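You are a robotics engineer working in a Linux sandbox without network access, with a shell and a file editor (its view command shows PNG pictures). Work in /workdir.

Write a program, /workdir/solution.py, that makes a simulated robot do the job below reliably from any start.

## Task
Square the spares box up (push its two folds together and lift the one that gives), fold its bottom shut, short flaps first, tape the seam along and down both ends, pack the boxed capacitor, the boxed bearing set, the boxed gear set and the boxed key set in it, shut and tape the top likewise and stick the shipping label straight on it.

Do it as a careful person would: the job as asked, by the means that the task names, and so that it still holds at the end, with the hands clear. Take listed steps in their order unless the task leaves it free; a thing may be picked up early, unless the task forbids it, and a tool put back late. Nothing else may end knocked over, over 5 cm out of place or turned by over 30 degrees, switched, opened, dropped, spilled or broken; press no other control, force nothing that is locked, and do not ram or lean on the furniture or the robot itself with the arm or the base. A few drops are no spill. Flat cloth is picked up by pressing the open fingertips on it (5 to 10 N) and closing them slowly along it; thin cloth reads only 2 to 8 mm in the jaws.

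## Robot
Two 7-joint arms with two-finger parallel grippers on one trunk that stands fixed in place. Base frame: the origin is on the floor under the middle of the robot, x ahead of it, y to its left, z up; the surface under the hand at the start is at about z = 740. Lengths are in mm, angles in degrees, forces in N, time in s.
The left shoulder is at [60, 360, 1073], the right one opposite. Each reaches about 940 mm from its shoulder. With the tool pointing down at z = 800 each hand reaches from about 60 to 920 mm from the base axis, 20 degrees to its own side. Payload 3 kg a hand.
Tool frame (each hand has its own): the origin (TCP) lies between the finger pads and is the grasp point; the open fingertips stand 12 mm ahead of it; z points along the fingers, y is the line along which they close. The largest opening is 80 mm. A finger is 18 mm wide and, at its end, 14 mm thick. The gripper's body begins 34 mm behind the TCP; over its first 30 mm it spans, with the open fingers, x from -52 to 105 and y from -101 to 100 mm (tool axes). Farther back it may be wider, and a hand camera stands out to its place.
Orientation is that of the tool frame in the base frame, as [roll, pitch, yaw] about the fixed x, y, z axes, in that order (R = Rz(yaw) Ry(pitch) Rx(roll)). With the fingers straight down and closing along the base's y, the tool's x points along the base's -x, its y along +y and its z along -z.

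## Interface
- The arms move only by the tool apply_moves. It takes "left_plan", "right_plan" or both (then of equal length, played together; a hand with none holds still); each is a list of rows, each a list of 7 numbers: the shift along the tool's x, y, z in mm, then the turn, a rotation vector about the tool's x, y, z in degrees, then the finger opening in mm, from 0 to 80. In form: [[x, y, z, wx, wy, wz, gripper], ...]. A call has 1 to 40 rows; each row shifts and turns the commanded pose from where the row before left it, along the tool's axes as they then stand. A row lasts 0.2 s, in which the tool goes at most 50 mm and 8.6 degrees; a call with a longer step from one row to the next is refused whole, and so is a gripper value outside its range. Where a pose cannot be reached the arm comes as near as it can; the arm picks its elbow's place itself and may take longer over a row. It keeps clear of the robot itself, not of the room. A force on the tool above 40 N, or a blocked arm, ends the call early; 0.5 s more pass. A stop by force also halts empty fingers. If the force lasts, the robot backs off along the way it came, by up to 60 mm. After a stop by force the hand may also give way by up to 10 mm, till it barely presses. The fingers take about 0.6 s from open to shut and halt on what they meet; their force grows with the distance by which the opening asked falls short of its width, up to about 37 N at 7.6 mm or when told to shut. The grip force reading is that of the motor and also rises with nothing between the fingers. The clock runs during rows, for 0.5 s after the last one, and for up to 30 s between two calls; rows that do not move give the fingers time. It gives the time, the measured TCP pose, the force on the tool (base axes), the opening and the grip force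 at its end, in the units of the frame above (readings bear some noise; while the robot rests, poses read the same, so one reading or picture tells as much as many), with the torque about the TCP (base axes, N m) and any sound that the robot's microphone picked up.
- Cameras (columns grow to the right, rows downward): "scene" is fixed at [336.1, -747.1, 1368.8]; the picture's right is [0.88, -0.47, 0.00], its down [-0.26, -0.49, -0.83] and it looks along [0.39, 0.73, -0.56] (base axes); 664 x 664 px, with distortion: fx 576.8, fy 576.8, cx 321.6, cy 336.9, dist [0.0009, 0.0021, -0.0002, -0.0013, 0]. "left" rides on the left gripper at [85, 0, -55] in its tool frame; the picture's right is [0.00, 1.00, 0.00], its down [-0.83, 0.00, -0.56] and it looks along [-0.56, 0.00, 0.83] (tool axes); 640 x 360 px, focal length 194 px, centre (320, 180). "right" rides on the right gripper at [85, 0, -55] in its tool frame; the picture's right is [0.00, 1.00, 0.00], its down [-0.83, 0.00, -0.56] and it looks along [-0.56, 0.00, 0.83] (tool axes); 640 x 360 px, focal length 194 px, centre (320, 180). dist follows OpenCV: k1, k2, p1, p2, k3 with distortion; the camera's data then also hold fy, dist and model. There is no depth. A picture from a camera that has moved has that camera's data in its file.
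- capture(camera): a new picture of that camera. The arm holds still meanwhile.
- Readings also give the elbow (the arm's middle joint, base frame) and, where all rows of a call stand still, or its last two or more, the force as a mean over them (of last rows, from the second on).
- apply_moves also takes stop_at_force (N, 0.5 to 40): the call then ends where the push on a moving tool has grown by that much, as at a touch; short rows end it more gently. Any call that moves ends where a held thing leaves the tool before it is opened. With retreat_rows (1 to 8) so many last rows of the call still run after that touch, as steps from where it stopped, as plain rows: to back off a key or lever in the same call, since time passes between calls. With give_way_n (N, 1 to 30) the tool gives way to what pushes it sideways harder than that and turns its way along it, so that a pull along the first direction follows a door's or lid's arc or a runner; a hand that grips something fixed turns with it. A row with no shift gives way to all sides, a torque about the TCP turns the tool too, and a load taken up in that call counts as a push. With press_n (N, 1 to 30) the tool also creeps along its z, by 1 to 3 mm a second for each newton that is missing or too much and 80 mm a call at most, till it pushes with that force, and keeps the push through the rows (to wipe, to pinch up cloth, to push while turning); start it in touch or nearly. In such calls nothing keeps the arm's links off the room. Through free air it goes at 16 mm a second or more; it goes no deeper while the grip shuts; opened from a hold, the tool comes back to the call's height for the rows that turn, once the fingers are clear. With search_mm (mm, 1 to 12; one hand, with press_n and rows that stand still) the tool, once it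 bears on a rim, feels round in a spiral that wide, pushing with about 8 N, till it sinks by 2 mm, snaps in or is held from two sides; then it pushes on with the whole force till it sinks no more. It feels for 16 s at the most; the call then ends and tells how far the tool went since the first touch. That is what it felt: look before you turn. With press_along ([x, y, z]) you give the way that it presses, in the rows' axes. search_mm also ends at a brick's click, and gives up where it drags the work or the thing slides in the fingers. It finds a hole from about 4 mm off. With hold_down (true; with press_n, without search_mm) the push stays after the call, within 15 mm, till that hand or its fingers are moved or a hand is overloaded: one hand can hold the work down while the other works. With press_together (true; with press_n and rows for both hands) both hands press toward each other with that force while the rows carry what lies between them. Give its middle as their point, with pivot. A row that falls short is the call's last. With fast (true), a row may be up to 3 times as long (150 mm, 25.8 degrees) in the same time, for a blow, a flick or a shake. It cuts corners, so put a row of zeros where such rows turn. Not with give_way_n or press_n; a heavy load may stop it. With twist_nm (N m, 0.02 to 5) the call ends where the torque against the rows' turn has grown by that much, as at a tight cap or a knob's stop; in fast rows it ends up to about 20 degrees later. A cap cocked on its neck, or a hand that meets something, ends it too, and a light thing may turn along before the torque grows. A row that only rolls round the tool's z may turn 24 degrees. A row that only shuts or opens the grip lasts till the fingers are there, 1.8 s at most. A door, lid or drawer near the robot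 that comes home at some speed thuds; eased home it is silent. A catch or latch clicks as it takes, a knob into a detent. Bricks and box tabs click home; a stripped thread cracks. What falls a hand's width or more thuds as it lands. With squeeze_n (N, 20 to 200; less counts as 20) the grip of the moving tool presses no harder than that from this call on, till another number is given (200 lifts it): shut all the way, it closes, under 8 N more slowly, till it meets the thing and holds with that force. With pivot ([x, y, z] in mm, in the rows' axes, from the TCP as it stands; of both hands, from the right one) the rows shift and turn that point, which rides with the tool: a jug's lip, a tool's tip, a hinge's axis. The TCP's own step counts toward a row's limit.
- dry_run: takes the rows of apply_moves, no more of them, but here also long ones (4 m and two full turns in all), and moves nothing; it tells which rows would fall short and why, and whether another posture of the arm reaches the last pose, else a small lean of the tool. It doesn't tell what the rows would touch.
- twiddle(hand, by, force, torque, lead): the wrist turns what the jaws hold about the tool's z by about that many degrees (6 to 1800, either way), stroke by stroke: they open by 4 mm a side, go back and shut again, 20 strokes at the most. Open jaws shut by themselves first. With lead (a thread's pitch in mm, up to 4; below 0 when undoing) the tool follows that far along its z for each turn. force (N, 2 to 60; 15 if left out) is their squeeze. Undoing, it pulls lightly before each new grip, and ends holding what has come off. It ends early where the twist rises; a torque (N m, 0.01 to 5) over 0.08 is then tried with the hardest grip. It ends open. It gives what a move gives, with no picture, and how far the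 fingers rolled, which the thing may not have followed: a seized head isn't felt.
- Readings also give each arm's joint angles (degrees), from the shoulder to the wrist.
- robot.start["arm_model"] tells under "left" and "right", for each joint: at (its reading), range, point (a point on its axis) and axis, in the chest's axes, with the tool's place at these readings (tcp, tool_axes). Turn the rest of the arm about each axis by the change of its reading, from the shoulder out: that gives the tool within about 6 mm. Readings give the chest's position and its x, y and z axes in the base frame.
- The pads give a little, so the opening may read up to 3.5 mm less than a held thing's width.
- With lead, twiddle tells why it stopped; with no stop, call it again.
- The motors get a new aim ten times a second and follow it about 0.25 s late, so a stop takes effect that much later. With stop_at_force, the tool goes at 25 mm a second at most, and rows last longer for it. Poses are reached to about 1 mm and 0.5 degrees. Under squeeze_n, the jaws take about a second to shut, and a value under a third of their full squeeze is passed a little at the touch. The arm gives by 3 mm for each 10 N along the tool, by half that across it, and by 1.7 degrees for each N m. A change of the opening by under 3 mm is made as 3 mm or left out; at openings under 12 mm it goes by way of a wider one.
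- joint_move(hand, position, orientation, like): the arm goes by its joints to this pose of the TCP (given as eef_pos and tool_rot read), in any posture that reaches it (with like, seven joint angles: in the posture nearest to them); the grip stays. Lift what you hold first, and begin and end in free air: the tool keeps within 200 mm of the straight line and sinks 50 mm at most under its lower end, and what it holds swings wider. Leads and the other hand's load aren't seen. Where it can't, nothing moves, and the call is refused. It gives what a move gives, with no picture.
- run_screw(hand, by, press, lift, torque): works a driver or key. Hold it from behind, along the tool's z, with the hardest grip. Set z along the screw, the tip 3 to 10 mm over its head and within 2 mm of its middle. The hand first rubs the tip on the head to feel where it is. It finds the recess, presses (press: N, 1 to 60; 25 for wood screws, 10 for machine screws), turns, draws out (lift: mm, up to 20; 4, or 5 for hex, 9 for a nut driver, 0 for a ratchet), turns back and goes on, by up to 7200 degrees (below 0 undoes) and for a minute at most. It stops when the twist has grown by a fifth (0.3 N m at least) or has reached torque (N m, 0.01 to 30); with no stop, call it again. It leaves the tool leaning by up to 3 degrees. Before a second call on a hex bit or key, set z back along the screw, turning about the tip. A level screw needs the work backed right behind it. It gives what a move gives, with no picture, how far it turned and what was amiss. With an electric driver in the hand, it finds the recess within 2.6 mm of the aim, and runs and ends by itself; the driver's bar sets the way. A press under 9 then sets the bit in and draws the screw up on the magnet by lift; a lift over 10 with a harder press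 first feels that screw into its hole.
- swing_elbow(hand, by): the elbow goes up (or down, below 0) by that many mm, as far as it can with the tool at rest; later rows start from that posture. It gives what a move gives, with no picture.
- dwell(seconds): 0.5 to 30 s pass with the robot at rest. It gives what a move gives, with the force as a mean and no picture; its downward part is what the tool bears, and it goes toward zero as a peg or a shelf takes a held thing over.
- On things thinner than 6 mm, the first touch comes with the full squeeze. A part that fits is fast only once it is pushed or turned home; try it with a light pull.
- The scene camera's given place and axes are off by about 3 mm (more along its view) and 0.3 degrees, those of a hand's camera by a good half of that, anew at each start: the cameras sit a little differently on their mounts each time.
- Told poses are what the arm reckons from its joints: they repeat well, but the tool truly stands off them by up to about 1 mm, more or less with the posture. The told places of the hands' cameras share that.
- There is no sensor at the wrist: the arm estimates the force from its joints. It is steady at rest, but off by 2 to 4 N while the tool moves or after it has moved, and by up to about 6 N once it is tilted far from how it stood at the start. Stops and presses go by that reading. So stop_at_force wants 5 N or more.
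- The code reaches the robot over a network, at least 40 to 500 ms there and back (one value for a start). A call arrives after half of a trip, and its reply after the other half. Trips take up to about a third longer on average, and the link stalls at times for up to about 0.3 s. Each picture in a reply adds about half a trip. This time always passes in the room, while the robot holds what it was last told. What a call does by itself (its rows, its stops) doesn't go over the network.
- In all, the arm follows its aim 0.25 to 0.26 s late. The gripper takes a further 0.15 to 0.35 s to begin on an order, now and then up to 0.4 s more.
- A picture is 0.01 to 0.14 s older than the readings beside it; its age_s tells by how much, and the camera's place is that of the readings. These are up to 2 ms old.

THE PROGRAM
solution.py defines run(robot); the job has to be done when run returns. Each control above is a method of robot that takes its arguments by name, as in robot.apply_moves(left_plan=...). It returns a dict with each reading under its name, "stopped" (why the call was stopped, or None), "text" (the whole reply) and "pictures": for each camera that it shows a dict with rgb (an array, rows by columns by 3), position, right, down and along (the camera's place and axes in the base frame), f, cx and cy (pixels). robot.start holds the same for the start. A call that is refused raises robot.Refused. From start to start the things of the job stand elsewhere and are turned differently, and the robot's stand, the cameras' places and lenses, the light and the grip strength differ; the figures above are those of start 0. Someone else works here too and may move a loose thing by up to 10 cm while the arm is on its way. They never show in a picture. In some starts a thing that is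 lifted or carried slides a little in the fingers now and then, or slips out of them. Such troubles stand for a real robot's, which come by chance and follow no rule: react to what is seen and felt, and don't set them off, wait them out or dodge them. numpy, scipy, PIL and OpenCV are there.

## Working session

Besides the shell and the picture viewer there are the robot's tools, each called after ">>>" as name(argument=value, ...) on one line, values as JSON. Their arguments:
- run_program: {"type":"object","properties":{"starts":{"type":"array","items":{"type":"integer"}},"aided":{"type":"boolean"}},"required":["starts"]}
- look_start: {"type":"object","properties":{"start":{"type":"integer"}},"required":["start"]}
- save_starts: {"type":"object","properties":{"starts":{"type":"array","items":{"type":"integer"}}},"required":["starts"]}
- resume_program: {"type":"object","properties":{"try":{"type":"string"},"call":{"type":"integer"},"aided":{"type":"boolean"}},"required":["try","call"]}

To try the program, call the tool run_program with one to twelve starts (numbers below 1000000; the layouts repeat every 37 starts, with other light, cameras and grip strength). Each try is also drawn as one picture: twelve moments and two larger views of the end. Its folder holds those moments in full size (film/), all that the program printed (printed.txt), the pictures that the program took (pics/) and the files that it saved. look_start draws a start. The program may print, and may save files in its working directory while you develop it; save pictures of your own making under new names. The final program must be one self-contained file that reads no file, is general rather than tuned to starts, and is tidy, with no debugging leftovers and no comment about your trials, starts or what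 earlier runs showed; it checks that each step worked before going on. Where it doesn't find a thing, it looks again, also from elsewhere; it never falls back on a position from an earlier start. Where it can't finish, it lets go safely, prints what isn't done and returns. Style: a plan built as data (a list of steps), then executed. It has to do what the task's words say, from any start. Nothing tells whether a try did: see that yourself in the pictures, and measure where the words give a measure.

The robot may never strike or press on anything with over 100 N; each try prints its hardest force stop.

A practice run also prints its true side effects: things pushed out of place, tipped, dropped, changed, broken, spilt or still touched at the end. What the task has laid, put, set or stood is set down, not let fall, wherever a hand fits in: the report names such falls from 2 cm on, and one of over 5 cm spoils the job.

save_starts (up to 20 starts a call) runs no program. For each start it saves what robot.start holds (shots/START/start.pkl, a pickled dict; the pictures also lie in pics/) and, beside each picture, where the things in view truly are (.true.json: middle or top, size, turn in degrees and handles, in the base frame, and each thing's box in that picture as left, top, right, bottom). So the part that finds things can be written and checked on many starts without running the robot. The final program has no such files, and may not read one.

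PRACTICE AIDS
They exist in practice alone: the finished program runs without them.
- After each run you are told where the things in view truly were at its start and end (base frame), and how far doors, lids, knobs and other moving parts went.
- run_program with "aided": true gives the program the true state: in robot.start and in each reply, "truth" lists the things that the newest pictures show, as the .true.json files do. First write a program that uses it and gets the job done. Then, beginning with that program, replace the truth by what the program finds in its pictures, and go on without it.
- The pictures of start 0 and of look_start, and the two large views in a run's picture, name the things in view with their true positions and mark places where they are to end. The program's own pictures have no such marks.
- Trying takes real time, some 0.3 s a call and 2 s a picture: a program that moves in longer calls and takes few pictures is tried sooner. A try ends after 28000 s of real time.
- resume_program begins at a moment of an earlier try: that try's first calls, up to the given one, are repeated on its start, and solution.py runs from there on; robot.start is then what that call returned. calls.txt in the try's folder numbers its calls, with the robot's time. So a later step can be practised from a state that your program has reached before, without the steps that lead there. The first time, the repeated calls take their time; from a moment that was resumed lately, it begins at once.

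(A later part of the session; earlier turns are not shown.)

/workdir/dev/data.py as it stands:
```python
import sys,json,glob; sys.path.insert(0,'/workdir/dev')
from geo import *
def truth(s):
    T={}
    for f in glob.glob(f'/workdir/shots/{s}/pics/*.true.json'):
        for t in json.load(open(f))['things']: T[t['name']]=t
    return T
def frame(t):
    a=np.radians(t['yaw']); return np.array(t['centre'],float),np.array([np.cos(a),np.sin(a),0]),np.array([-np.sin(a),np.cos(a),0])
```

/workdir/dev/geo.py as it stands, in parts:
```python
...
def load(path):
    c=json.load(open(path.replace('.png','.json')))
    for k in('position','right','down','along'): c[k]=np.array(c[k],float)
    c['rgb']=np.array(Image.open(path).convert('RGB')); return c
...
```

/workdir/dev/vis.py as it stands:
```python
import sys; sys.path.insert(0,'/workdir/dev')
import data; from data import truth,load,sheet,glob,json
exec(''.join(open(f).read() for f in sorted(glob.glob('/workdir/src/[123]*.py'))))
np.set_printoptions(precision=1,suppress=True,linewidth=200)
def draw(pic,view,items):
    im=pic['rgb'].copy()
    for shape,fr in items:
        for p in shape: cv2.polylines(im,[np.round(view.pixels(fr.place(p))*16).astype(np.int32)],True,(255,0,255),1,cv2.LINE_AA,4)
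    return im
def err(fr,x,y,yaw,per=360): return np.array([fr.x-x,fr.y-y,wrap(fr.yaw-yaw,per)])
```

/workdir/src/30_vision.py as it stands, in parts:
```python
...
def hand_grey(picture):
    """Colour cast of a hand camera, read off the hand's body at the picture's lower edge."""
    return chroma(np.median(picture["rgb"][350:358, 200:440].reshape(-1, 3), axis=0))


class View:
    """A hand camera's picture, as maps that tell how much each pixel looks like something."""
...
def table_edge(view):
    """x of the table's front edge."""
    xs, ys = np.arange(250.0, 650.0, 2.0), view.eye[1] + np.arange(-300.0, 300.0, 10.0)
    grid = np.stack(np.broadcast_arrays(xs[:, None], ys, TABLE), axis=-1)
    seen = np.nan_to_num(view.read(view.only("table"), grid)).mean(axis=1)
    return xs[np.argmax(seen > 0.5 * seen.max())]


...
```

```bash
cd /workdir && ls runs && for r in 011 012 022; do echo "=== $r"; cat runs/${r}_start*/solution.py; done
```

```text
003_start13
004_start13
005_start4
006_start4
007_start4
008_start4
009_start4
010_start4
011_start4
012_start4
013_start4
014_start4
015_start4
016_start4
017_start4
018_start4
019_start4
020_start4
021_start4
022_start4
023_start4
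024_start4
025_start4
026_start4
027_start4
028_start4
029_start4
030_start4
031_start4
032_start4
033_start4
034_start4
035_start4
036_start4
037_start4
038_start4
039_start4
040_start4
041_start4
=== 011
import sys; sys.path.insert(0,'/workdir/dev')
from lib import *
def run(robot):
    b=Bot(robot)
    t=b.T['spares box']; a=np.radians(t['yaw']); u=A(np.cos(a),np.sin(a),0); c=A(*t['centre'][:2],740); v=np.cross(Z,u)
    PA=c-u*110; PB=c+u*110; PC=PB+u*150
    def fin(side,al,corner,back=3):
        d=u*side
        zz=-Z*np.cos(np.radians(al))-d*np.sin(np.radians(al)); R=tool(zz,d)
        inn=unit(-d-zz*(-d@zz))
        return corner+zz*(back-12)-inn*9,R,0
    def rep(tag): b.st(tag); b.cap('right'); b.ang()
    def state(th,w,push):
        T=np.radians(th); L=np.sqrt(220**2+150**2+66000*np.cos(T)); gam=np.arcsin(220*np.sin(T)/L)
        ps=np.interp(w,[0,1,2],[0,gam,T])
        B=PB+Z*(3.5+2*min(w,2-w))
        C=B+150*(u*np.cos(ps)+Z*np.sin(ps)); Aa=B+220*(-u*np.cos(T-ps)+Z*np.sin(T-ps))
        e=unit(C-Aa); out=3.5*min(1.41,1/max(.1,np.cos(T/2)))*np.sin(T/2)*1.4
        al=np.clip((th-60)*.5,0,36)
        return fin(-1,al,Aa+e*(push-out)+Z*1),fin(1,np.clip((th-90)*.3,0,10),C-e*(push-out)+Z*1)
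    def seq(S,**k):
        P=[state(*s) for s in S]; b.move({'left':[p[0] for p in P],'right':[p[1] for p in P]},hold=2,**k)
    b.move({'left':[fin(-1,0,PA-u*8+Z*z) for z in (120,4.5)],'right':[fin(1,0,PC+u*8+Z*z) for z in(120,4.5)]},hold=2)
    seq([(0,0,7)],step=3)
    seq([(th,0,8) for th in range(2,17,2)],step=6)
    seq([(th,min(1,(th-16)/30),np.interp(th,[16,50],[8,3])) for th in range(18,131,4)],step=12); rep(130)
    robot.dwell(seconds=5)
    seq([(th,np.interp(th,[40,90],[2,1]),3) for th in range(126,39,-4)],step=15); rep(42)
    seq([(th,2,0) for th in range(38,13,-4)],step=15); rep(14)
    b.move({h:[(b.cmd[h][0]+u*s*20,b.cmd[h][1]),(b.cmd[h][0]+u*s*20+Z*200,b.cmd[h][1])] for h,s in(('left',-1),('right',1))}); rep('free')
    b.cap('left'); b.ang()
    f=b.T['back bottom flap']; print(f)
    d=-v; edge=A(*f['pivot'])+d*77
    e=np.radians(42); zz=-d*np.cos(e)-Z*np.sin(e); R=tool(zz,u)
    p=edge+zz*3
    b.move({'left':[(b.cmd['left'][0]+Y*150,tool(-Z,-X))],'right':[(p-zz*60+Z*80,R,30)]})
    b.move({'right':[(p-zz*60,R,30),(p-zz*25,R,30),(p,R,30)]},step=20); rep('at')
    b.grip('right',0); rep('gripped')
    R2=tool(-Z,u); p2=A(600,-20,740+254-15+25)
    b.move({'right':[(p+Z*60,R),((p+p2)/2+Z*70,tool(zz-Z,u)),(p2,R2)]},step=20,turn=4); rep('hang'); b.cap('scene'); b.cap('left'); b.ang()
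=== 012
import sys; sys.path.insert(0,'/workdir/dev')
from lib import *
def run(robot):
    b=Bot(robot)
    def rep(tag,c='right'): b.st(tag); b.cap(c); b.ang()
    a=np.radians(-87); u=A(np.cos(a),np.sin(a),0); d=-np.cross(Z,u)
    edge=A(491,-76,862)+d*77-u*92
    e=np.radians(14); zz=-d*np.cos(e)-Z*np.sin(e); R=tool(zz,-u)
    p=edge+zz*6
    b.move({'right':[(b.cmd['right'][0]-Y*50,tool(-Z,-Y))],'left':[(p-zz*50+Z*80,R,30)]}); print(b.r['left_joint angles'])
    b.move({'left':[(p-zz*50,R,30),(p-zz*25,R,30),(p,R,30)]},step=15); rep('at'); print(b.r['left_joint angles'])
    b.grip('left',0); rep('gripped')
    R2=tool(-Z,Y); p2=A(620,60,740+254.6-6+8)
    b.move({'left':[(p+Z*60,R),((p+p2)/2+Z*70,tool(zz-Z,-u)),(p2,R2)]},step=20,turn=5); rep('hang')
    print(b.T['front bottom flap'],b.T['back bottom flap'])
    def front(th): 
        T=np.radians(th); return p2+A(-150*np.sin(T)-3.5,150*np.cos(T)-184,0)
    RR=tool(-Z,-Y)
    th0=b.T['left wall']['now']
    b.move({'right':[(front(th0)+Z*50,RR,40)]}); b.move({'right':[(front(th0)-Z*3,RR,40)]},step=12); rep('at2'); b.grip('right',0); rep('g2')
    cur=th0
    for mx in (90,145,160,170):
        b.move({'right':[(front(th)-Z*3,RR) for th in np.linspace(cur,mx,10)[1:]]},step=15,hold=3); rep(mx)
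        back=mx*.55
        b.move({'right':[(front(th)-Z*3,RR) for th in np.linspace(mx,back,10)[1:]]},step=15,hold=2)
        b.grip('right',80); robot.dwell(seconds=2); rep('rest'); cur=b.T['left wall']['now']
        b.go('right',front(cur)-Z*3,RR); b.grip('right',0)
=== 022
import sys; sys.path.insert(0,'/workdir/dev')
from lib import *
def run(robot):
    b=Bot(robot)
    def rep(tag,c='left'): b.st(tag); b.cap(c); b.ang()
    b.move({'left':[(A(545,200,1100),tool(-Z,Y),80)]})
    b.cap('left')
    c,u,v=boxframe(b); S={'left':-1,'right':1}
    def tip(h,s,z):
        d=u*S[h]; zz=unit(-d*1.1-Z); return c+d*(110-s)+Z*(47+z)-zz*12,tool(zz,-v),0
    def arc(f,h,a0,a1,r,w): return [f(h,r*np.sin(np.radians(t))-w*np.cos(np.radians(t)),r*np.cos(np.radians(t))+w*np.sin(np.radians(t))) for t in np.linspace(a0,a1,int(abs(a1-a0)/10)+2)]
    b.move({h:[(b.cmd[h][0]+Z*30+u*S[h]*80,tool(-Z,-v),0),tip(h,-60,110),tip(h,-25,45)] for h in S})
    b.move({h:arc(tip,h,-10,116,42,10) for h in S},step=10,hold=2); rep('short')
    robot.dwell(seconds=15)
    b.move({h:[tip(h,20,40),tip(h,-10,110)] for h in S}); rep('back')
    def pinch(h,ang,z,g):
        Q=rot(Z,ang); return c+Q@(u*S[h]*85-v*S[h]*76.75)+Z*(127.5+z),Q@tool(-Z,u*S[h]),g
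    b.move({h:[pinch(h,0,70,40)] for h in S}); rep('above')
    b.move({h:[pinch(h,0,-5,40)] for h in S},step=20); b.move({h:[pinch(h,0,-5,0)] for h in S},hold=5); rep('pinch')
    b.move({h:[pinch(h,a,-5,0) for a in range(5,91,5)] for h in S}); rep('turned')
    b.move({h:[pinch(h,90,-5,40)] for h in S},hold=4); b.move({h:[pinch(h,90,70,40)] for h in S}); rep('free')
    c,u,v=boxframe(b); print(c,u,v)
    def tipl(h,s,z):
        d=-v*S[h]; zz=-d*np.sin(.7)-Z*np.cos(.7); return c+d*(75-s)+Z*(50.5+z)-zz*12,tool(zz,d),50
    b.move({h:[tipl(h,-70,130),tipl(h,-25,50)] for h in S}); rep('at')
    for a0,a1 in((-10,10),(10,20),(20,40),(40,70),(70,90)):
        r=b.move({h:arc(tipl,h,a0,a1,48,9) for h in S},step=5,hold=2); rep(a1)
        if r['stopped']: return
    b.move({h:[tipl(h,20,50),tipl(h,-30,130)] for h in S}); rep('free')
```

```bash
cd /workdir && for r in 023 027 028 029 031 033 034; do echo "=== $r"; cat runs/${r}_start*/solution.py; done
```

```text
=== 023
import sys; sys.path.insert(0,'/workdir/dev')
from lib import *
def run(robot):
    b=Bot(robot)
    def rep(tag,c='left'): b.st(tag); b.cap(c); b.ang()
    b.cap('left')
    c,u,v=boxframe(b); S={'left':-1,'right':1}
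    def tipl(h,s,z,al=55,g=50):
        al=np.radians(al); d=-v*S[h]; zz=-d*np.sin(al)-Z*np.cos(al); return c+d*(75-s)+Z*(50.5+z)-zz*12,tool(zz,d),g
    def arc(f,h,a0,a1,r,w): return [f(h,r*np.sin(np.radians(t))-w*np.cos(np.radians(t)),r*np.cos(np.radians(t))+w*np.sin(np.radians(t))) for t in np.linspace(a0,a1,int(abs(a1-a0)/10)+2)]
    b.move({'left':[tipl('left',27,110,0,80)],'right':[tipl('right',-70,130)]})
    b.move({'left':[tipl('left',27,40,0,80)],'right':[tipl('right',-25,60)]}); rep('at')
    b.move({'left':[tipl('left',27,-20,0,80)]},step=8,hold=2); rep('down')
    b.move({'left':[tipl('left',27,-40,0,80)]},step=2,stop_at_force=15); rep('pressed')
    for a0,a1 in((-10,15),(15,40),(40,65),(65,85)):
        r=b.move({'right':arc(tipl,'right',a0,a1,58,9)},step=6,hold=2); rep(a1)
        if r['stopped']: return
    b.move({'left':[tipl('left',27,110,0,80),tipl('left',-60,130),tipl('left',-25,60)]},step=25); rep('left out')
    for a0,a1 in((-10,30),(30,65),(65,88)):
        r=b.move({'left':arc(tipl,'left',a0,a1,50,9)},step=6,hold=2); rep(a1)
        if r['stopped']: return
    b.move({h:[tipl(h,10,50),tipl(h,-30,130)] for h in S}); rep('free')
=== 027
import sys; sys.path.insert(0,'/workdir/dev')
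from lib import *
def run(robot):
    b=Bot(robot)
    def rep(tag,c='left'):
        b.cap(c); g=lambda n:b.T.get(n,{}).get('now')
        print(tag,b.pose('left')[0][1:],b.f('left')[1:],b.pose('right')[0][1:],b.f('right')[1:],[g(w+' bottom flap') for w in('left','front','back')],[g(w+' top flap') for w in('front','back')],b.T['spares box']['centre'][1:],b.T['spares box']['tilt'])
    b.cap('left')
    c,u,v=boxframe(b); S={'left':-1,'right':1}
    def tipl(h,s,z,al=55,g=50):
        al=np.radians(al); d=-v*S[h]; zz=-d*np.sin(al)-Z*np.cos(al); return c+d*(75-s)+Z*(50.5+z)-zz*12,tool(zz,d),g
    def arc(f,h,a0,a1,r,w): return [f(h,r*np.sin(np.radians(t))-w*np.cos(np.radians(t)),r*np.cos(np.radians(t))+w*np.sin(np.radians(t))) for t in np.linspace(a0,a1,int(abs(a1-a0)/10)+2)]
    b.move({'right':[tipl('right',44,25),tipl('right',38,18,0),tipl('right',35,0,0)]},step=5,hold=2); rep(0)
    for a in range(5,86,10):
        r=b.move({'left':arc(tipl,'left',a-10,a,58,9)[1:]},step=8,hold=1); rep(a)
=== 028
import sys; sys.path.insert(0,'/workdir/dev')
from lib import *
def run(robot):
    b=Bot(robot)
    def rep(tag,c='left'): b.st(tag); b.cap(c); b.ang()
    b.cap('left')
    c,u,v=boxframe(b); S={'left':-1,'right':1}
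    def tipl(h,s,z,al=55,g=50):
        al=np.radians(al); d=-v*S[h]; zz=-d*np.sin(al)-Z*np.cos(al); return c+d*(75-s)+Z*(50.5+z)-zz*12,tool(zz,d),g
    b.move({'left':[tipl('left',50,8)]},step=6,hold=4); rep('fold')
    b.move({'left':[tipl('left',10,50),tipl('left',-30,130)],'right':[tipl('right',20,60,0),tipl('right',-30,130,0)]}); rep('free')
    c,u,v=boxframe(b)
    def hold(z,x=-60,al=10):
        al=np.radians(al); zz=u*np.sin(al)-Z*np.cos(al); return c+u*x+Z*(54+z)-zz*12,tool(zz,-u),60
    b.move({'left':[hold(110)],'right':[(A(600,-490,950),tool(-Z,-X),50)]}); b.cap('right')
    b.move({'left':[hold(10)]},step=15,hold=2); rep('hold')
    b.move({'left':[hold(-2)]},step=3,hold=2); rep('hold'); print(b.r['left_joint angles'])
    C=A(*b.T['red tape gun']['centre']); GA=-36
    p=C+A(GA,-18,-2)
    b.move({'right':[(p+Z*60,tool(-Z,-X),50)]}); b.go('right',p,step=12,hold=2)
    b.grip('right',0)
    b.go('right',p+Z*140,step=15)
    def gun(roller,phi):
        a=u*np.cos(np.radians(phi))-Z*np.sin(np.radians(phi)); bb=np.cross(-v,a)
        return roller-a*(142-GA)+bb*34,tool(v,-a)
    b.move({'right':[(A(620,-380,1050),tool(Y,-X))]},turn=6); rep('up')
    b.move({'right':[gun(c+u*160+Z*100,95),gun(c+u*140+Z*0,95)]},turn=6,step=30,hold=2); rep('over'); print(b.r['right_joint angles'],c,u)
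=== 029
import sys; sys.path.insert(0,'/workdir/dev')
from lib import *
def run(robot):
    b=Bot(robot)
    def rep(tag,cam='left'):
        b.cap(cam); p,R=b.pose('right'); t=b.T['spares box']
        print(tag,p+R@A(-178,34*SG,0)-c,'F',b.f('right'),b.f('left'),'w',b.r['right_width'],t['centre'],t['tilt'],[n for n in b.T if 'tape' in n and 'gun' not in n])
    b.cap('left')
    c,u,v=boxframe(b); GA=-36
    def gun(x,z,phi):
        a=u*np.cos(np.radians(phi))-Z*np.sin(np.radians(phi)); bb=np.cross(-v,a)
        return c+u*x+Z*z-a*(142-GA)+bb*34,tool(v,-a)
    SG=-1
    rep('0')
    for x in(128,125,122,119):
        b.go('right',*gun(x,0,95),step=3,hold=2); rep(x)
    for z in(15,30,50):
        b.go('right',*gun(119,z,95),step=4,hold=2); rep(z)
    b.move({'right':[gun(113+7*np.cos(t),54+9*np.sin(t),95) for t in np.linspace(0,np.pi/2,6)]},step=3,hold=2); rep('edge')
    for x in(90,60):
        b.go('right',*gun(x,63,95),step=4,hold=2); rep(x)
    b.cap('scene')
=== 031
import sys; sys.path.insert(0,'/workdir/dev')
from lib import *
def run(robot):
    b=Bot(robot)
    def rep(tag,cam='left'):
        b.cap(cam); p,R=b.pose('right'); t=b.T['spares box']
        print(tag,p+R@A(-178,34*SG,0)-c,'F',b.f('right'),b.f('left'),'w',b.r['right_width'],t['centre'],t['tilt'],[b.T[w+' bottom flap']['now'] for w in('front','back')],[n for n in b.T if 'tape' in n and 'gun' not in n])
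    b.cap('left')
    c,u,v=boxframe(b); GA=-36
    def gun(x,z,phi):
        a=u*np.cos(np.radians(phi))-Z*np.sin(np.radians(phi)); bb=np.cross(-v,a)
        return c+u*x+Z*z-a*(142-GA)+bb*34,tool(v,-a)
    def hold(x,z,y=0,d=-1): return c+u*x+v*y+Z*(66+z),tool(-Z,u*d if d else v),60
    SG=-1
    def side(z,x=20,y=57):
        zz=-v*np.sin(.58)-Z*np.cos(.58); return c+u*x+v*y+Z*(54+z)-zz*12,tool(zz,v),70
    b.move({'left':[hold(-60,30),hold(-60,40,120),side(40,0,100),side(15)]},step=25); b.move({'left':[side(0)]},step=4,hold=2); rep('side')
    b.move({'right':[gun(x,65,np.interp(x,[-95,60],[40,95])) for x in np.linspace(50,-100,16)]},step=10,hold=2); rep('run')
    b.move({'right':[gun(-113-16*np.sin(t),52+15*np.cos(t),40) for t in np.linspace(0,np.pi/2,6)]+[gun(-128,42,40)]},step=3,hold=2); rep('edge')
    b.go('right',*gun(-121,40,40),step=4,hold=2); rep('in')
    b.go('right',*gun(-121,20,40),step=4,hold=2); rep('down')
    b.go('right',*gun(-121,0,40),step=4,hold=2); rep('down')
    for ph in(50,55,60,65,70,80):
        bl=-11*np.cos(np.radians(ph))+25*np.sin(np.radians(ph))
        b.go('right',*gun(-108.5-max(12.5,bl),0,ph),step=4,turn=2,hold=2); rep(ph)
    b.go('right',*gun(-170,0,70),step=5,hold=2); rep('away')
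    b.go('right',*gun(-190,30,70),step=5,hold=2); rep('away')
    b.move({'left':[side(40),hold(-130,80,150)]}); b.cap('left')
    b.cap('scene')
=== 033
import sys; sys.path.insert(0,'/workdir/dev')
from lib import *
def run(robot):
    b=Bot(robot)
    def rep(tag,c='left'): b.st(tag); b.cap(c); b.ang()
    p=A(661-36,-474-18,767)
    b.go('right',b.cmd['right'][0]+Z*130)
    b.move({'right':[(A(420,-330,1150),tool(Y,Z-X)),(A(600,-420,1000),tool(Y,-X)),(p+Z*100,tool(-Z,-X))],'left':[(A(500,200,1050),tool(-Z,Y))]*3},turn=6)
    b.go('right',p+Z*15,step=20); b.go('right',p,step=3,hold=2); b.grip('right',50); b.go('right',p+Z*200); rep('gun')
    c,u,v=boxframe(b)
    zc=110
    def hand(h,th,gap,lift=0):
        s=1 if h=='left' else -1; T=np.radians(th); Q=rot(-v,th)
        H=113.5*abs(np.sin(T))+max(zc*np.cos(T),-(180.5-zc)*np.cos(T))+lift
        x0=Q@Z; z0=-v*s; lam=np.radians(-30*np.cos(T))
        zz=z0*np.cos(lam)+x0*np.sin(lam)
        return A(c[0],c[1],740+H)+v*s*(78.5+7*abs(np.sin(lam))+gap)-zz*12,tool(zz,x0),80
    S=('left','right')
    b.move({h:[hand(h,0,60,150),hand(h,0,20)] for h in S}); rep('at'); print(b.r['left_joint angles'],b.r['right_joint angles'])
    b.move({h:[hand(h,0,-4)] for h in S},step=4,hold=2); rep('clamp')
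    for a0 in (0,60,120):
        b.move({h:[hand(h,th,-4,10) for th in range(a0,a0+61,6)] for h in S},step=15); rep(a0+60); print(b.r['left_joint angles'],b.r['right_joint angles'])
    b.move({h:[hand(h,180,-4,1)] for h in S},step=3,hold=2); rep('down')
    b.move({h:[hand(h,180,20,1),hand(h,180,60,200)] for h in S},step=25); rep('free'); b.cap('scene')
=== 034
import sys; sys.path.insert(0,'/workdir/dev')
from lib import *
def run(robot):
    b=Bot(robot)
    def rep(tag,c='left'): b.st(tag); b.cap(c); b.ang()
    b.cap('left')
    c,u,v=boxframe(b)
    zc=108
    def hand(h,th,gap,lift=0,L=5):
        s=1 if h=='left' else -1; T=np.radians(th); Q=rot(v,th)
        H=113.5*abs(np.sin(T))+max(zc*np.cos(T),-(180.5-zc)*np.cos(T))+lift
        x0=Q@-Z; z0=-v*s; lam=np.radians(L*np.cos(T))
        zz=z0*np.cos(lam)+x0*np.sin(lam)
        return A(c[0],c[1],740+H)+v*s*(78.5+7*abs(np.sin(lam))+gap)-zz*12,tool(zz,x0),80
    S=('left','right')
    b.move({h:[hand(h,0,80,150,20),hand(h,0,20,0,20)] for h in S}); rep('at'); print(b.r['left_joint angles'],b.r['right_joint angles'])
    for L in (25,20,15,10,5):
        b.move({h:[hand(h,0,6,0,L),hand(h,0,-4,0,L),hand(h,0,-4,12,L)] for h in S},step=4,hold=2); rep(f'lean {L}')
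        b.move({h:[hand(h,0,-4,0,L)] for h in S},step=4,hold=2)
    for a0 in (0,60,120):
        b.move({h:[hand(h,th,-4,10) for th in range(a0,a0+61,6)] for h in S},step=15); rep(a0+60); print(b.r['left_joint angles'],b.r['right_joint angles'])
    b.move({h:[hand(h,180,-4,1)] for h in S},step=3,hold=2); rep('down')
    b.move({h:[hand(h,180,20,1),hand(h,180,60,200)] for h in S},step=25); rep('free'); b.cap('scene')
```

```bash
cd /workdir && for r in 037 039 040 041; do echo "=== $r"; cat runs/${r}_start*/solution.py; done; cat dev/geo.py; cat v/t1.py
```

```text
=== 037
import sys; sys.path.insert(0,'/workdir/dev')
from lib import *
def run(robot):
    b=Bot(robot)
    def rep(tag,c='left'): b.st(tag); b.cap(c); b.ang()
    b.cap('left')
    c,u,v=boxframe(b,-1); u=-u; v=-v
    S={'left':1,'right':-1}
    def pinch(h,ang,z,g,out=0):
        Q=rot(Z,ang); s=S[h]; F=rot(u,-s*out)
        return c+Q@(-u*s*85+v*s*76.75+Z*50.5+F@Z*(77+z)),Q@F@tool(-Z,-u*s),g
    for h in S: fly(b,h,*pinch(h,0,130,40)[:2])
    b.move({h:[pinch(h,0,70,40)] for h in S})
    b.move({h:[pinch(h,0,-5,40)] for h in S},step=20); b.move({h:[pinch(h,0,-5,0)] for h in S},hold=5)
    b.move({h:[pinch(h,-a,-5,0) for a in range(5,91,5)] for h in S}); rep('turned')
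    for o in (20,40,55):
        r=b.move({h:[pinch(h,-90,-5,0,k) for k in np.linspace(o-15,o,4)] for h in S},step=6,hold=2); rep(o)
        if r['stopped'] or abs(b.f('left')[0])>15: return
    robot.dwell(seconds=3)
    b.move({h:[pinch(h,-90,-5,0,k) for k in (47,40,35,30)] for h in S},step=6,hold=2); rep('back')
    b.move({h:[pinch(h,-90,-5,40,30)] for h in S},hold=4); b.move({h:[pinch(h,-90,60,40,30)] for h in S}); rep('open')
    b.move({'right':[(A(500,-350,1050),tool(-Z,-Y))],'left':[(A(600,200,1050),tool(-Z,Y))]})
    b.cap('left'); c,u,v=boxframe(b,-1); print(c,u,v)
    if u[1]<0: u,v=-u,-v
    w=-v  # away from robot
    for name,al,ac in(('capacitor',-1,-1),('bearing set',-1,1),('gear set',1,-1),('key set',1,1)):
        fly(b,'left',A(620,330,1000),tool(-Z,A(1,1,0))); b.cap('left')
        t=b.T['boxed '+name]; L,W,H=t['size']; d=rot(Z,t['yaw'])@X
        if d@A(1,.3,0)<0: d=-d
        R=tool(-Z*np.cos(.26)+d*np.sin(.26),d); off=ac*(L/2-10)
        p=A(*t['centre'])-d*off+Z*(H/2-11)-R[:,2]*12
        b.go('left',p+Z*60,R,W+24); b.go('left',p,step=10,hold=1); b.move({'left':[(p,R,0)]},hold=6,squeeze_n=20); f0=b.f('left')
        b.go('left',p+Z*230); rep(name); print('   grip',b.r['left_gripper_force'],b.T['boxed '+name])
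        def at(z,beta,along,across):
            R=rot(w,beta*al)@tool(-Z*np.cos(.26)+w*np.sin(.26),w)
            return A(c[0],c[1],z)+u*along*al+w*across,R
        b.move({'left':[at(990,0,0,0)]}); b.move({'left':[at(860,0,0,0)]},step=20,hold=1); rep(' in')
        b.move({'left':[at(830,17,20,ac*3-3)]},step=6,hold=2); rep(' tilt')
        b.move({'left':[at(797,17,21,ac*7-3)]},step=4,hold=2); rep(' low'); print('   ',b.T.get('boxed '+name),b.r['left_joint angles'])
        b.move({'left':[(*b.cmd['left'],W+8)]},hold=4)
        b.move({'left':[at(830,17,20,0),at(860,0,0,0)]},step=8); b.move({'left':[at(990,0,0,0)]}); rep(' out'); print('   ',b.T.get('boxed '+name))
        c,_,_=boxframe(b,-1)
=== 039
import sys; sys.path.insert(0,'/workdir/dev')
from lib import *
def run(robot):
    b=Bot(robot)
    def rep(tag): b.st(tag); b.cap('right'); b.cap('left'); t=b.T['shipping label']; print('    ',t['centre'],t['size'],t['yaw'],t['tilt'],t['foot_top_z'],b.r['right_gripper_force'])
    b.cap('left'); c,u,v=boxframe(b)
    L=A(817,-300,815); d=rot(Z,18)@X; e=np.cross(Z,d)
    def pose(p,d,pitch,g): return p,tool(d*np.cos(np.radians(pitch))-Z*np.sin(np.radians(pitch)),np.cross(Z,d)),g
    P=L-d*48
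    fly(b,'right',*pose(P-d*60+Z*150,d,34,30)[:2]); print(b.r['right_joint angles'])
    p,R=campose(A(700,-250,860),A(0.15,-1,-.35),330,-X); fly(b,'left',p,R)
    b.move({'right':[pose(P-d*40+Z*25,d,34,30)]}); b.move({'right':[pose(P,d,34,30)]},step=5,hold=2); rep('at')
    b.move({'right':[pose(P,d,34,0)]},hold=6); rep('pinch')
    b.move({'right':[pose(P+Z*25,d,34,0)]},step=4,hold=2); rep('up25')
    b.move({'right':[pose(P+Z*70,d,34,0)]},step=5,hold=2); rep('up70')
    b.move({'right':[pose(P+Z*140-d*30,d,34,0)]},step=8,hold=2); rep('up140')
    b.move({'right':[pose(P+Z*200-d*100,d,10,0)]},step=15,hold=2); rep('level')
    b.cap('scene')
=== 040
import sys; sys.path.insert(0,'/workdir/dev')
from lib import *
def run(robot):
    b=Bot(robot)
    def rep(tag):
        b.cap('right'); b.cap('left'); t=b.T['shipping label']; q=A(*t['centre'])-c
        print(tag,'F',b.f('left'),b.f('right'),'w',b.r['right_width'],A(q@u,q@v,q[2]),t['yaw'],t['tilt'],t['foot_top_z'],b.T['spares box']['centre'])
    b.go('left',b.cmd['left'][0]+A(0,60,100)); b.cap('left'); b.cap('scene'); c,u,v=boxframe(b); c=c+Z*54.5
    def pose(x,z,pitch,g=0): return c+u*x-v*35+Z*z,tool(u*np.cos(np.radians(pitch))-Z*np.sin(np.radians(pitch)),v),g
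    def press(x,z,y=-35): 
        zz=-Z*np.cos(.25)-v*np.sin(.25)
        return c+u*x+v*y+Z*z-zz*12,tool(zz,v),0
    b.move({'left':[(c+v*170+Z*110+u*30,tool(-Z-v*.3,v),0)]})
    b.move({'right':[(b.cmd['right'][0]+Z*50,b.cmd['right'][1]),pose(-15,110,42)]},step=25,hold=3); rep('above')
    for x,z,p in((-15,88,42),(-17,78,42),(-30,65,42),(-40,50,45),(-46,35,48)):
        b.move({'right':[pose(x,z,p)]},step=3,hold=2); rep((x,z))
    b.move({'right':[pose(-46,35,48,12)]},hold=4); rep('open')
    b.move({'right':[pose(-52,45,48,12)]},step=2,hold=2); rep('back1')
    b.move({'right':[pose(-66,58,48,12)]},step=2,hold=2); rep('back2')
    b.move({'right':[pose(-100,100,48,12)]},step=5,hold=2); rep('back3')
=== 041
import sys; sys.path.insert(0,'/workdir/dev')
from lib import *
def run(robot):
    b=Bot(robot)
    def rep(tag):
        b.cap('right'); b.cap('left'); t=b.T['shipping label']; q=A(*t['centre'])-c
        print(tag,'F',b.f('left'),b.f('right'),'w',b.r['right_width'],A(q@u,q@v,q[2]),t['yaw'],t['tilt'],t['foot_top_z'],b.T['spares box']['centre'])
    b.cap('left'); c,u,v=boxframe(b); c=c+Z*54.5
    def pose(x,z,pitch,g=0): return c+u*x-v*35+Z*z,tool(u*np.cos(np.radians(pitch))-Z*np.sin(np.radians(pitch)),v),g
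    def press(x,y,z,lu,lv,xa):
        zz=unit(-Z-u*np.tan(np.radians(lu))-v*np.tan(np.radians(lv)))
        return c+u*x+v*y+Z*z-zz*12,tool(zz,xa),0
    ok=None
    for lu,lv,xa in((10,30,v),(10,45,v),(20,20,u),(30,10,u),(20,35,u+v),(30,30,u+v),(20,45,v),(35,35,u+v)):
        P=[press(40,60,60,lu,lv,xa),press(35,-25,30,lu,lv,xa),press(35,-25,0,lu,lv,xa)]
        t=robot.dry_run(left_plan=b.plan({'left':P},step=30,turn=20)['left'])['text']; print(lu,lv,t[:200].replace('\n',' '))
        if ok is None and 'short' not in t and 'robot' not in t and 'refus' not in t: ok=(lu,lv,xa)
    if ok is None: return
    b.move({'left':[press(40,60,60,*ok),press(35,-25,25,*ok)]},step=20)
    b.move({'left':[press(35,-25,-12,*ok)]},step=3,stop_at_force=6); b.move({'left':[(b.cmd['left'][0]-Z*4,b.cmd['left'][1])]},hold=2); rep('press'); print(b.pose('left')[0]+b.pose('left')[1][:,2]*12-c)
    b.move({'right':[pose(-46,35,48,12)]},hold=4); rep('open')
    for x,z in((-50,38),(-55,42),(-62,48),(-72,56),(-110,100)):
        b.move({'right':[pose(x,z,48,12)]},step=2 if x>-100 else 10,hold=2); rep((x,z))
import numpy as np, json, cv2
from PIL import Image
np.set_printoptions(precision=1,suppress=True,linewidth=200)
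def load(path):
    c=json.load(open(path.replace('.png','.json')))
    for k in('position','right','down','along'): c[k]=np.array(c[k],float)
    c['rgb']=np.array(Image.open(path).convert('RGB')); return c
def ray(c,u,v): return c['along']+c['right']*(u-c['cx'])/c['f']+c['down']*(v-c['cy'])/c.get('fy',c['f'])
def onz(c,u,v,z): d=ray(c,u,v); return c['position']+d*(z-c['position'][2])/d[2]
def proj(c,P):
    d=np.array(P,float)-c['position']; w=d@c['along']
    return np.stack([c['cx']+c['f']*(d@c['right'])/w,c['cy']+c.get('fy',c['f'])*(d@c['down'])/w],-1)
def tri(obs):
    M=np.zeros((3,3));b=np.zeros(3)
    for c,u,v in obs:
        d=ray(c,u,v); d/=np.linalg.norm(d); Q=np.eye(3)-np.outer(d,d); M+=Q; b+=Q@c['position']
    return np.linalg.solve(M,b)
def ortho(c,o,e1,e2,w,h,s=1.):
    """view of plane o+e1*a+e2*b, a in[0,w], b in[0,h], s px/mm"""
    a,b=np.meshgrid(np.arange(int(w*s))/s,np.arange(int(h*s))/s)
    P=np.array(o,float)+a[...,None]*np.array(e1,float)+b[...,None]*np.array(e2,float)
    uv=proj(c,P).astype(np.float32)
    return cv2.remap(c['rgb'],uv[...,0],uv[...,1],cv2.INTER_CUBIC)
def sheet(ims,cols,path='/workdir/v/a.png',scale=1.):
    ims=[Image.open(i).convert('RGB') if isinstance(i,str) else Image.fromarray(i) for i in ims]
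    ims=[i.resize((int(i.width*scale),int(i.height*scale)),Image.LANCZOS) for i in ims]
    w=max(i.width for i in ims); h=max(i.height for i in ims)
    W=Image.new('RGB',(w*cols,h*((len(ims)+cols-1)//cols)))
    for k,i in enumerate(ims): W.paste(i,((k%cols)*w,(k//cols)*h))
    W.save(path)
import sys,time; sys.path.insert(0,'/workdir/dev')
from vis import *
import pickle
out={}
for s in map(int,sys.argv[1:]):
    T=truth(s); P={c:load(f'/workdir/shots/{s}/pics/000_{c}.png') for c in HANDS}; V={c:View(P[c],hand_grey(P[c]),80) for c in HANDS}
    t0=time.time(); L=f'{s}'
    card=[(v,v.card()) for v in V.values()]
    box,q=fit(card,FLAT_BOX,Frame(630,-80,0),(170,280),90,14)
    ss=slot_side(V.values(),box)
    if ss<0: box=box.moved(by=180)
    if 'spares box' in T: c,u,v=data.frame(T['spares box']); c=c+u*75; L+=f" box {err(box,c[0],c[1],T['spares box']['yaw'])} {q:.2f} {abs(ss):.0f}"
    board,q=fit(card[:1],BOARD,Frame(670,290,0),(200,200),90,14); t=T.get('picking board'); L+=f" | board {err(board,*t['centre'][:2],t['yaw'],180) if t else ''} {q:.2f}"
    r=V['right']; gun,q=fit([(r,r.red())],GUN_RED,Frame(630,-450,0),(160,160),45,10); t=T.get('red tape gun'); L+=f" | gun {err(gun,*t['centre'][:2],t['yaw']) if t else ''} {q:.2f}"
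    lab,q=fit([(v,v.bright()) for v in V.values()],LABEL,Frame(840,-290,0),(150,190),50,8); t=T.get('shipping label'); L+=f" | label {err(lab,*t['centre'][:2],t['yaw']+90) if t else ''} {q:.2f}"
    print(L,'%.0fs'%(time.time()-t0),flush=True)
    pickle.dump({k:(f.x,f.y,f.yaw) for k,f in dict(box=box,board=board,gun=gun,label=lab).items()},open(f'/workdir/v/lay{s}.pkl','wb'))
```

View /workdir/start0/pics/000_scene.png

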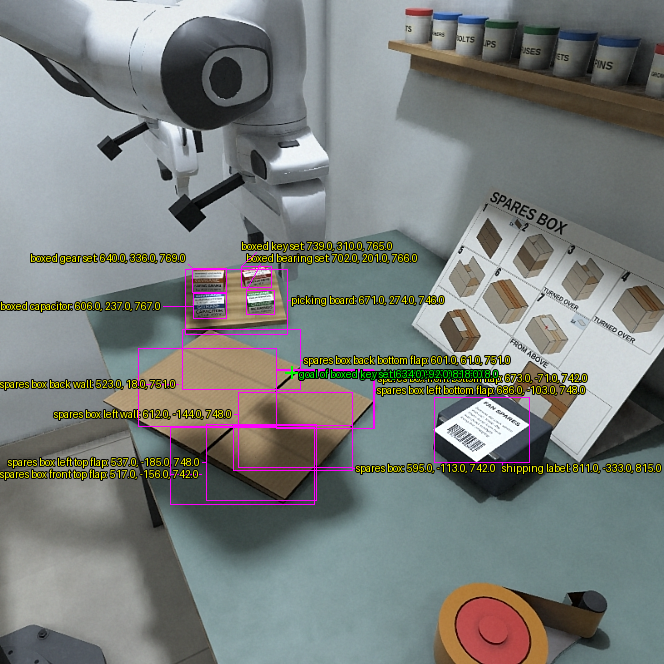

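```bash
cd /workdir && cat > v/t2.py <<'EOF'
import sys,time; sys.path.insert(0,'/workdir/dev')
from vis import *
import pickle
for s in range(37):
    S=pickle.load(open(f'/workdir/shots/{s}/start.pkl','rb')); T=truth(s)
    P={c:load(f'/workdir/shots/{s}/pics/000_{c}.png') for c in HANDS}; V={c:View(P[c],hand_grey(P[c]),80) for c in HANDS}
    sc=np.array(S['pictures']['scene']['position'])
    L=pickle.load(open(f'v/lay{s}.pkl','rb'))
    g=lambda n:(np.r_[T[n]['centre'][:2],T[n]['yaw']].round().astype(int) if n in T else None)
    print(s,sc[:2].round(),'edge',[table_edge(v) for v in V.values()],'box',np.round(L['box']).astype(int),'gun',g('red tape gun'),'lab',g('shipping label'),'brd',g('picking board'))
EOF
python3 v/t2.py; head -8 runs/041_start4/calls.txt; tail -3 runs/041_start4/calls.txt; ls runs/041_start4; python3 -c "
import pickle
S=pickle.load(open('/workdir/shots/0/start.pkl','rb')); print(S.keys()); print(S['chest position'] if 'chest position' in S else '')"
```

```text
0 [ 336. -747.] edge [np.float64(426.0), np.float64(428.0)] box [558 -48 118] gun None lab [ 811 -333  -80] brd [671 274 -18]
1 [ 583. -579.] edge [np.float64(488.0), np.float64(484.0)] box [675 -48 270] gun None lab [ 899 -195  -90] brd [ 777  343 -171]
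2 [ 317. -626.] edge [np.float64(468.0), np.float64(506.0)] box [ 654 -206  267] gun None lab [ 886 -375 -103] brd [654 222 -45]
3 [ 114. -609.] edge [np.float64(386.0), np.float64(428.0)] box [648 -96 -76] gun None lab [ 812 -330  -53] brd None
4 [ 261. -692.] edge [np.float64(384.0), np.float64(386.0)] box [540 -56 -87] gun None lab [ 817 -300  -72] brd None
5 [ 279. -630.] edge [np.float64(432.0), np.float64(434.0)] box [ 517 -113  244] gun None lab [ 736 -181 -103] brd None
6 [ 699. -585.] edge [np.float64(486.0), np.float64(488.0)] box [ 657 -161  256] gun None lab [ 903 -286  -81] brd [ 723  295 -179]
7 [551. 764.] edge [np.float64(486.0), np.float64(490.0)] box [681 -34 267] gun None lab [ 912 -171 -116] brd [781 352  47]
8 [ 275. -636.] edge [np.float64(386.0), np.float64(460.0)] box [605  32   9] gun None lab [ 790 -232 -105] brd [ 677  346 -154]
9 [ 239. -941.] edge [np.float64(434.0), np.float64(466.0)] box [ 634 -152  -87] gun None lab [ 853 -293  -75] brd None
10 [161. 745.] edge [np.float64(484.0), np.float64(486.0)] box [630 -95 263] gun [ 677 -430   21] lab [ 932 -271  -76] brd None
11 [ 652. -648.] edge [np.float64(506.0), np.float64(486.0)] box [ 672 -149  259] gun [ 667 -408   -4] lab [ 901 -320  -79] brd [761 256  82]
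12 [ 625. -670.] edge [np.float64(484.0), np.float64(484.0)] box [670 -93 269] gun None lab [ 928 -318  -77] brd None
13 [ 301. -676.] edge [np.float64(484.0), np.float64(426.0)] box [ 522 -200  271] gun [ 536 -489    0] lab [ 749 -345  -90] brd None
14 [ 609. -747.] edge [np.float64(488.0), np.float64(496.0)] box [ 724 -229  262] gun None lab [ 889 -390  -90] brd None
15 [  171. -1201.] edge [np.float64(384.0), np.float64(386.0)] box [618 113 -20] gun None lab [ 788 -138 -104] brd [664 421 113]
16 [386. 704.] edge [np.float64(436.0), np.float64(436.0)] box [624 -46 227] gun None lab [ 876 -267 -125] brd [ 617  345 -102]
17 [ 575. -550.] edge [np.float64(536.0), np.float64(536.0)] box [737 -98 -83] gun None lab [ 949 -295  -90] brd None
18 [ -654. -1370.] edge [np.float64(486.0), np.float64(422.0)] box [ 575 -210  264] gun [ 571 -505  -11] lab [ 797 -350  -95] brd [ 690  129 -164]
19 [ 221. -602.] edge [np.float64(438.0), np.float64(432.0)] box [ 581 -127  252] gun None lab [ 837 -269  -90] brd [667 386 148]
20 [ 540. -740.] edge [np.float64(378.0), np.float64(440.0)] box [ 627 -196  -90] gun None lab [ 849 -345  -90] brd None
21 [ 124. -691.] edge [np.float64(436.0), np.float64(460.0)] box [ 580 -211  259] gun [ 693 -526  -24] lab [ 851 -286  -52] brd [656 167 173]
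22 [526. 501.] edge [np.float64(434.0), np.float64(436.0)] box [ 628 -213  254] gun None lab [ 849 -395  -90] brd [ 670  225 -179]
23 [ 149. -803.] edge [np.float64(544.0), np.float64(382.0)] box [ 584 -155   23] gun [ 533 -564   -6] lab [ 760 -425  -79] brd [507 198 150]
24 [ 398. -828.] edge [np.float64(438.0), np.float64(548.0)] box [584  -7 -81] gun [ 626 -356   -7] lab [ 842 -171 -109] brd None
25 [384. 534.] edge [np.float64(436.0), np.float64(434.0)] box [ 678 -137  -39] gun None lab [ 854 -305 -101] brd [608 309 151]
26 [ 360. -851.] edge [np.float64(386.0), np.float64(476.0)] box [ 571 -122  266] gun [ 651 -471   -3] lab [ 817 -278 -100] brd None
27 [ 551. -707.] edge [np.float64(476.0), np.float64(436.0)] box [ 625 -199  270] gun None lab [ 849 -345  -90] brd [767 246 -63]
28 [ 668. -589.] edge [np.float64(484.0), np.float64(484.0)] box [ 662 -143  249] gun None lab [ 901 -241  -69] brd None
29 [ 131. -890.] edge [np.float64(436.0), np.float64(530.0)] box [562 -86 262] gun None lab [ 859 -299  -82] brd None
30 [ 458. -542.] edge [np.float64(486.0), np.float64(486.0)] box [677 -80 -73] gun None lab [ 910 -238  -88] brd [657 338 -19]
31 [653. 564.] edge [np.float64(538.0), np.float64(536.0)] box [ 727 -248  -90] gun [ 736 -539    0] lab [ 949 -395  -90] brd [782 189  95]
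32 [ 603. -620.] edge [np.float64(436.0), np.float64(436.0)] box [ 587 -220  -88] gun None lab [ 845 -283 -107] brd None
33 [ 504. -906.] edge [np.float64(484.0), np.float64(486.0)] box [ 643 -264  -68] gun None lab [ 913 -353  -66] brd [708 132 -36]
34 [ 274. -679.] edge [np.float64(488.0), np.float64(408.0)] box [ 546 -164  256] gun [ 573 -528   -9] lab [ 819 -366  -55] brd [702 218  28]
35 [327. 643.] edge [np.float64(482.0), np.float64(484.0)] box [ 615 -138    2] gun [ 686 -490    0] lab [ 899 -345  -90] brd None
36 [ 196. -648.] edge [np.float64(436.0), np.float64(492.0)] box [ 582 -194  261] gun None lab [ 869 -324 -113] brd None
1 4.0 s apply_moves
2 6.3 s apply_moves
3 10.7 s apply_moves
4 18.1 s apply_moves
5 18.4 s capture
6 24.2 s dwell
7 29.8 s apply_moves
8 30.0 s capture
270 443.8 s apply_moves
271 444.1 s capture
272 444.4 s capture
calls.txt
film
film.png
pics
printed.txt
solution.py
dict_keys(['stopped', 'text', 'time', 'left_eef_pos', 'left_tool_rot', 'left_ft_force', 'left_wrist_torque', 'left_width', 'left_gripper_force', 'left_joint angles', 'left_elbow', 'right_eef_pos', 'right_tool_rot', 'right_ft_force', 'right_wrist_torque', 'right_width', 'right_gripper_force', 'right_joint angles', 'right_elbow', 'chest position', 'chest axes', 'pictures', 'arm_model'])
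[0.0, -0.1, 1073.0]
```

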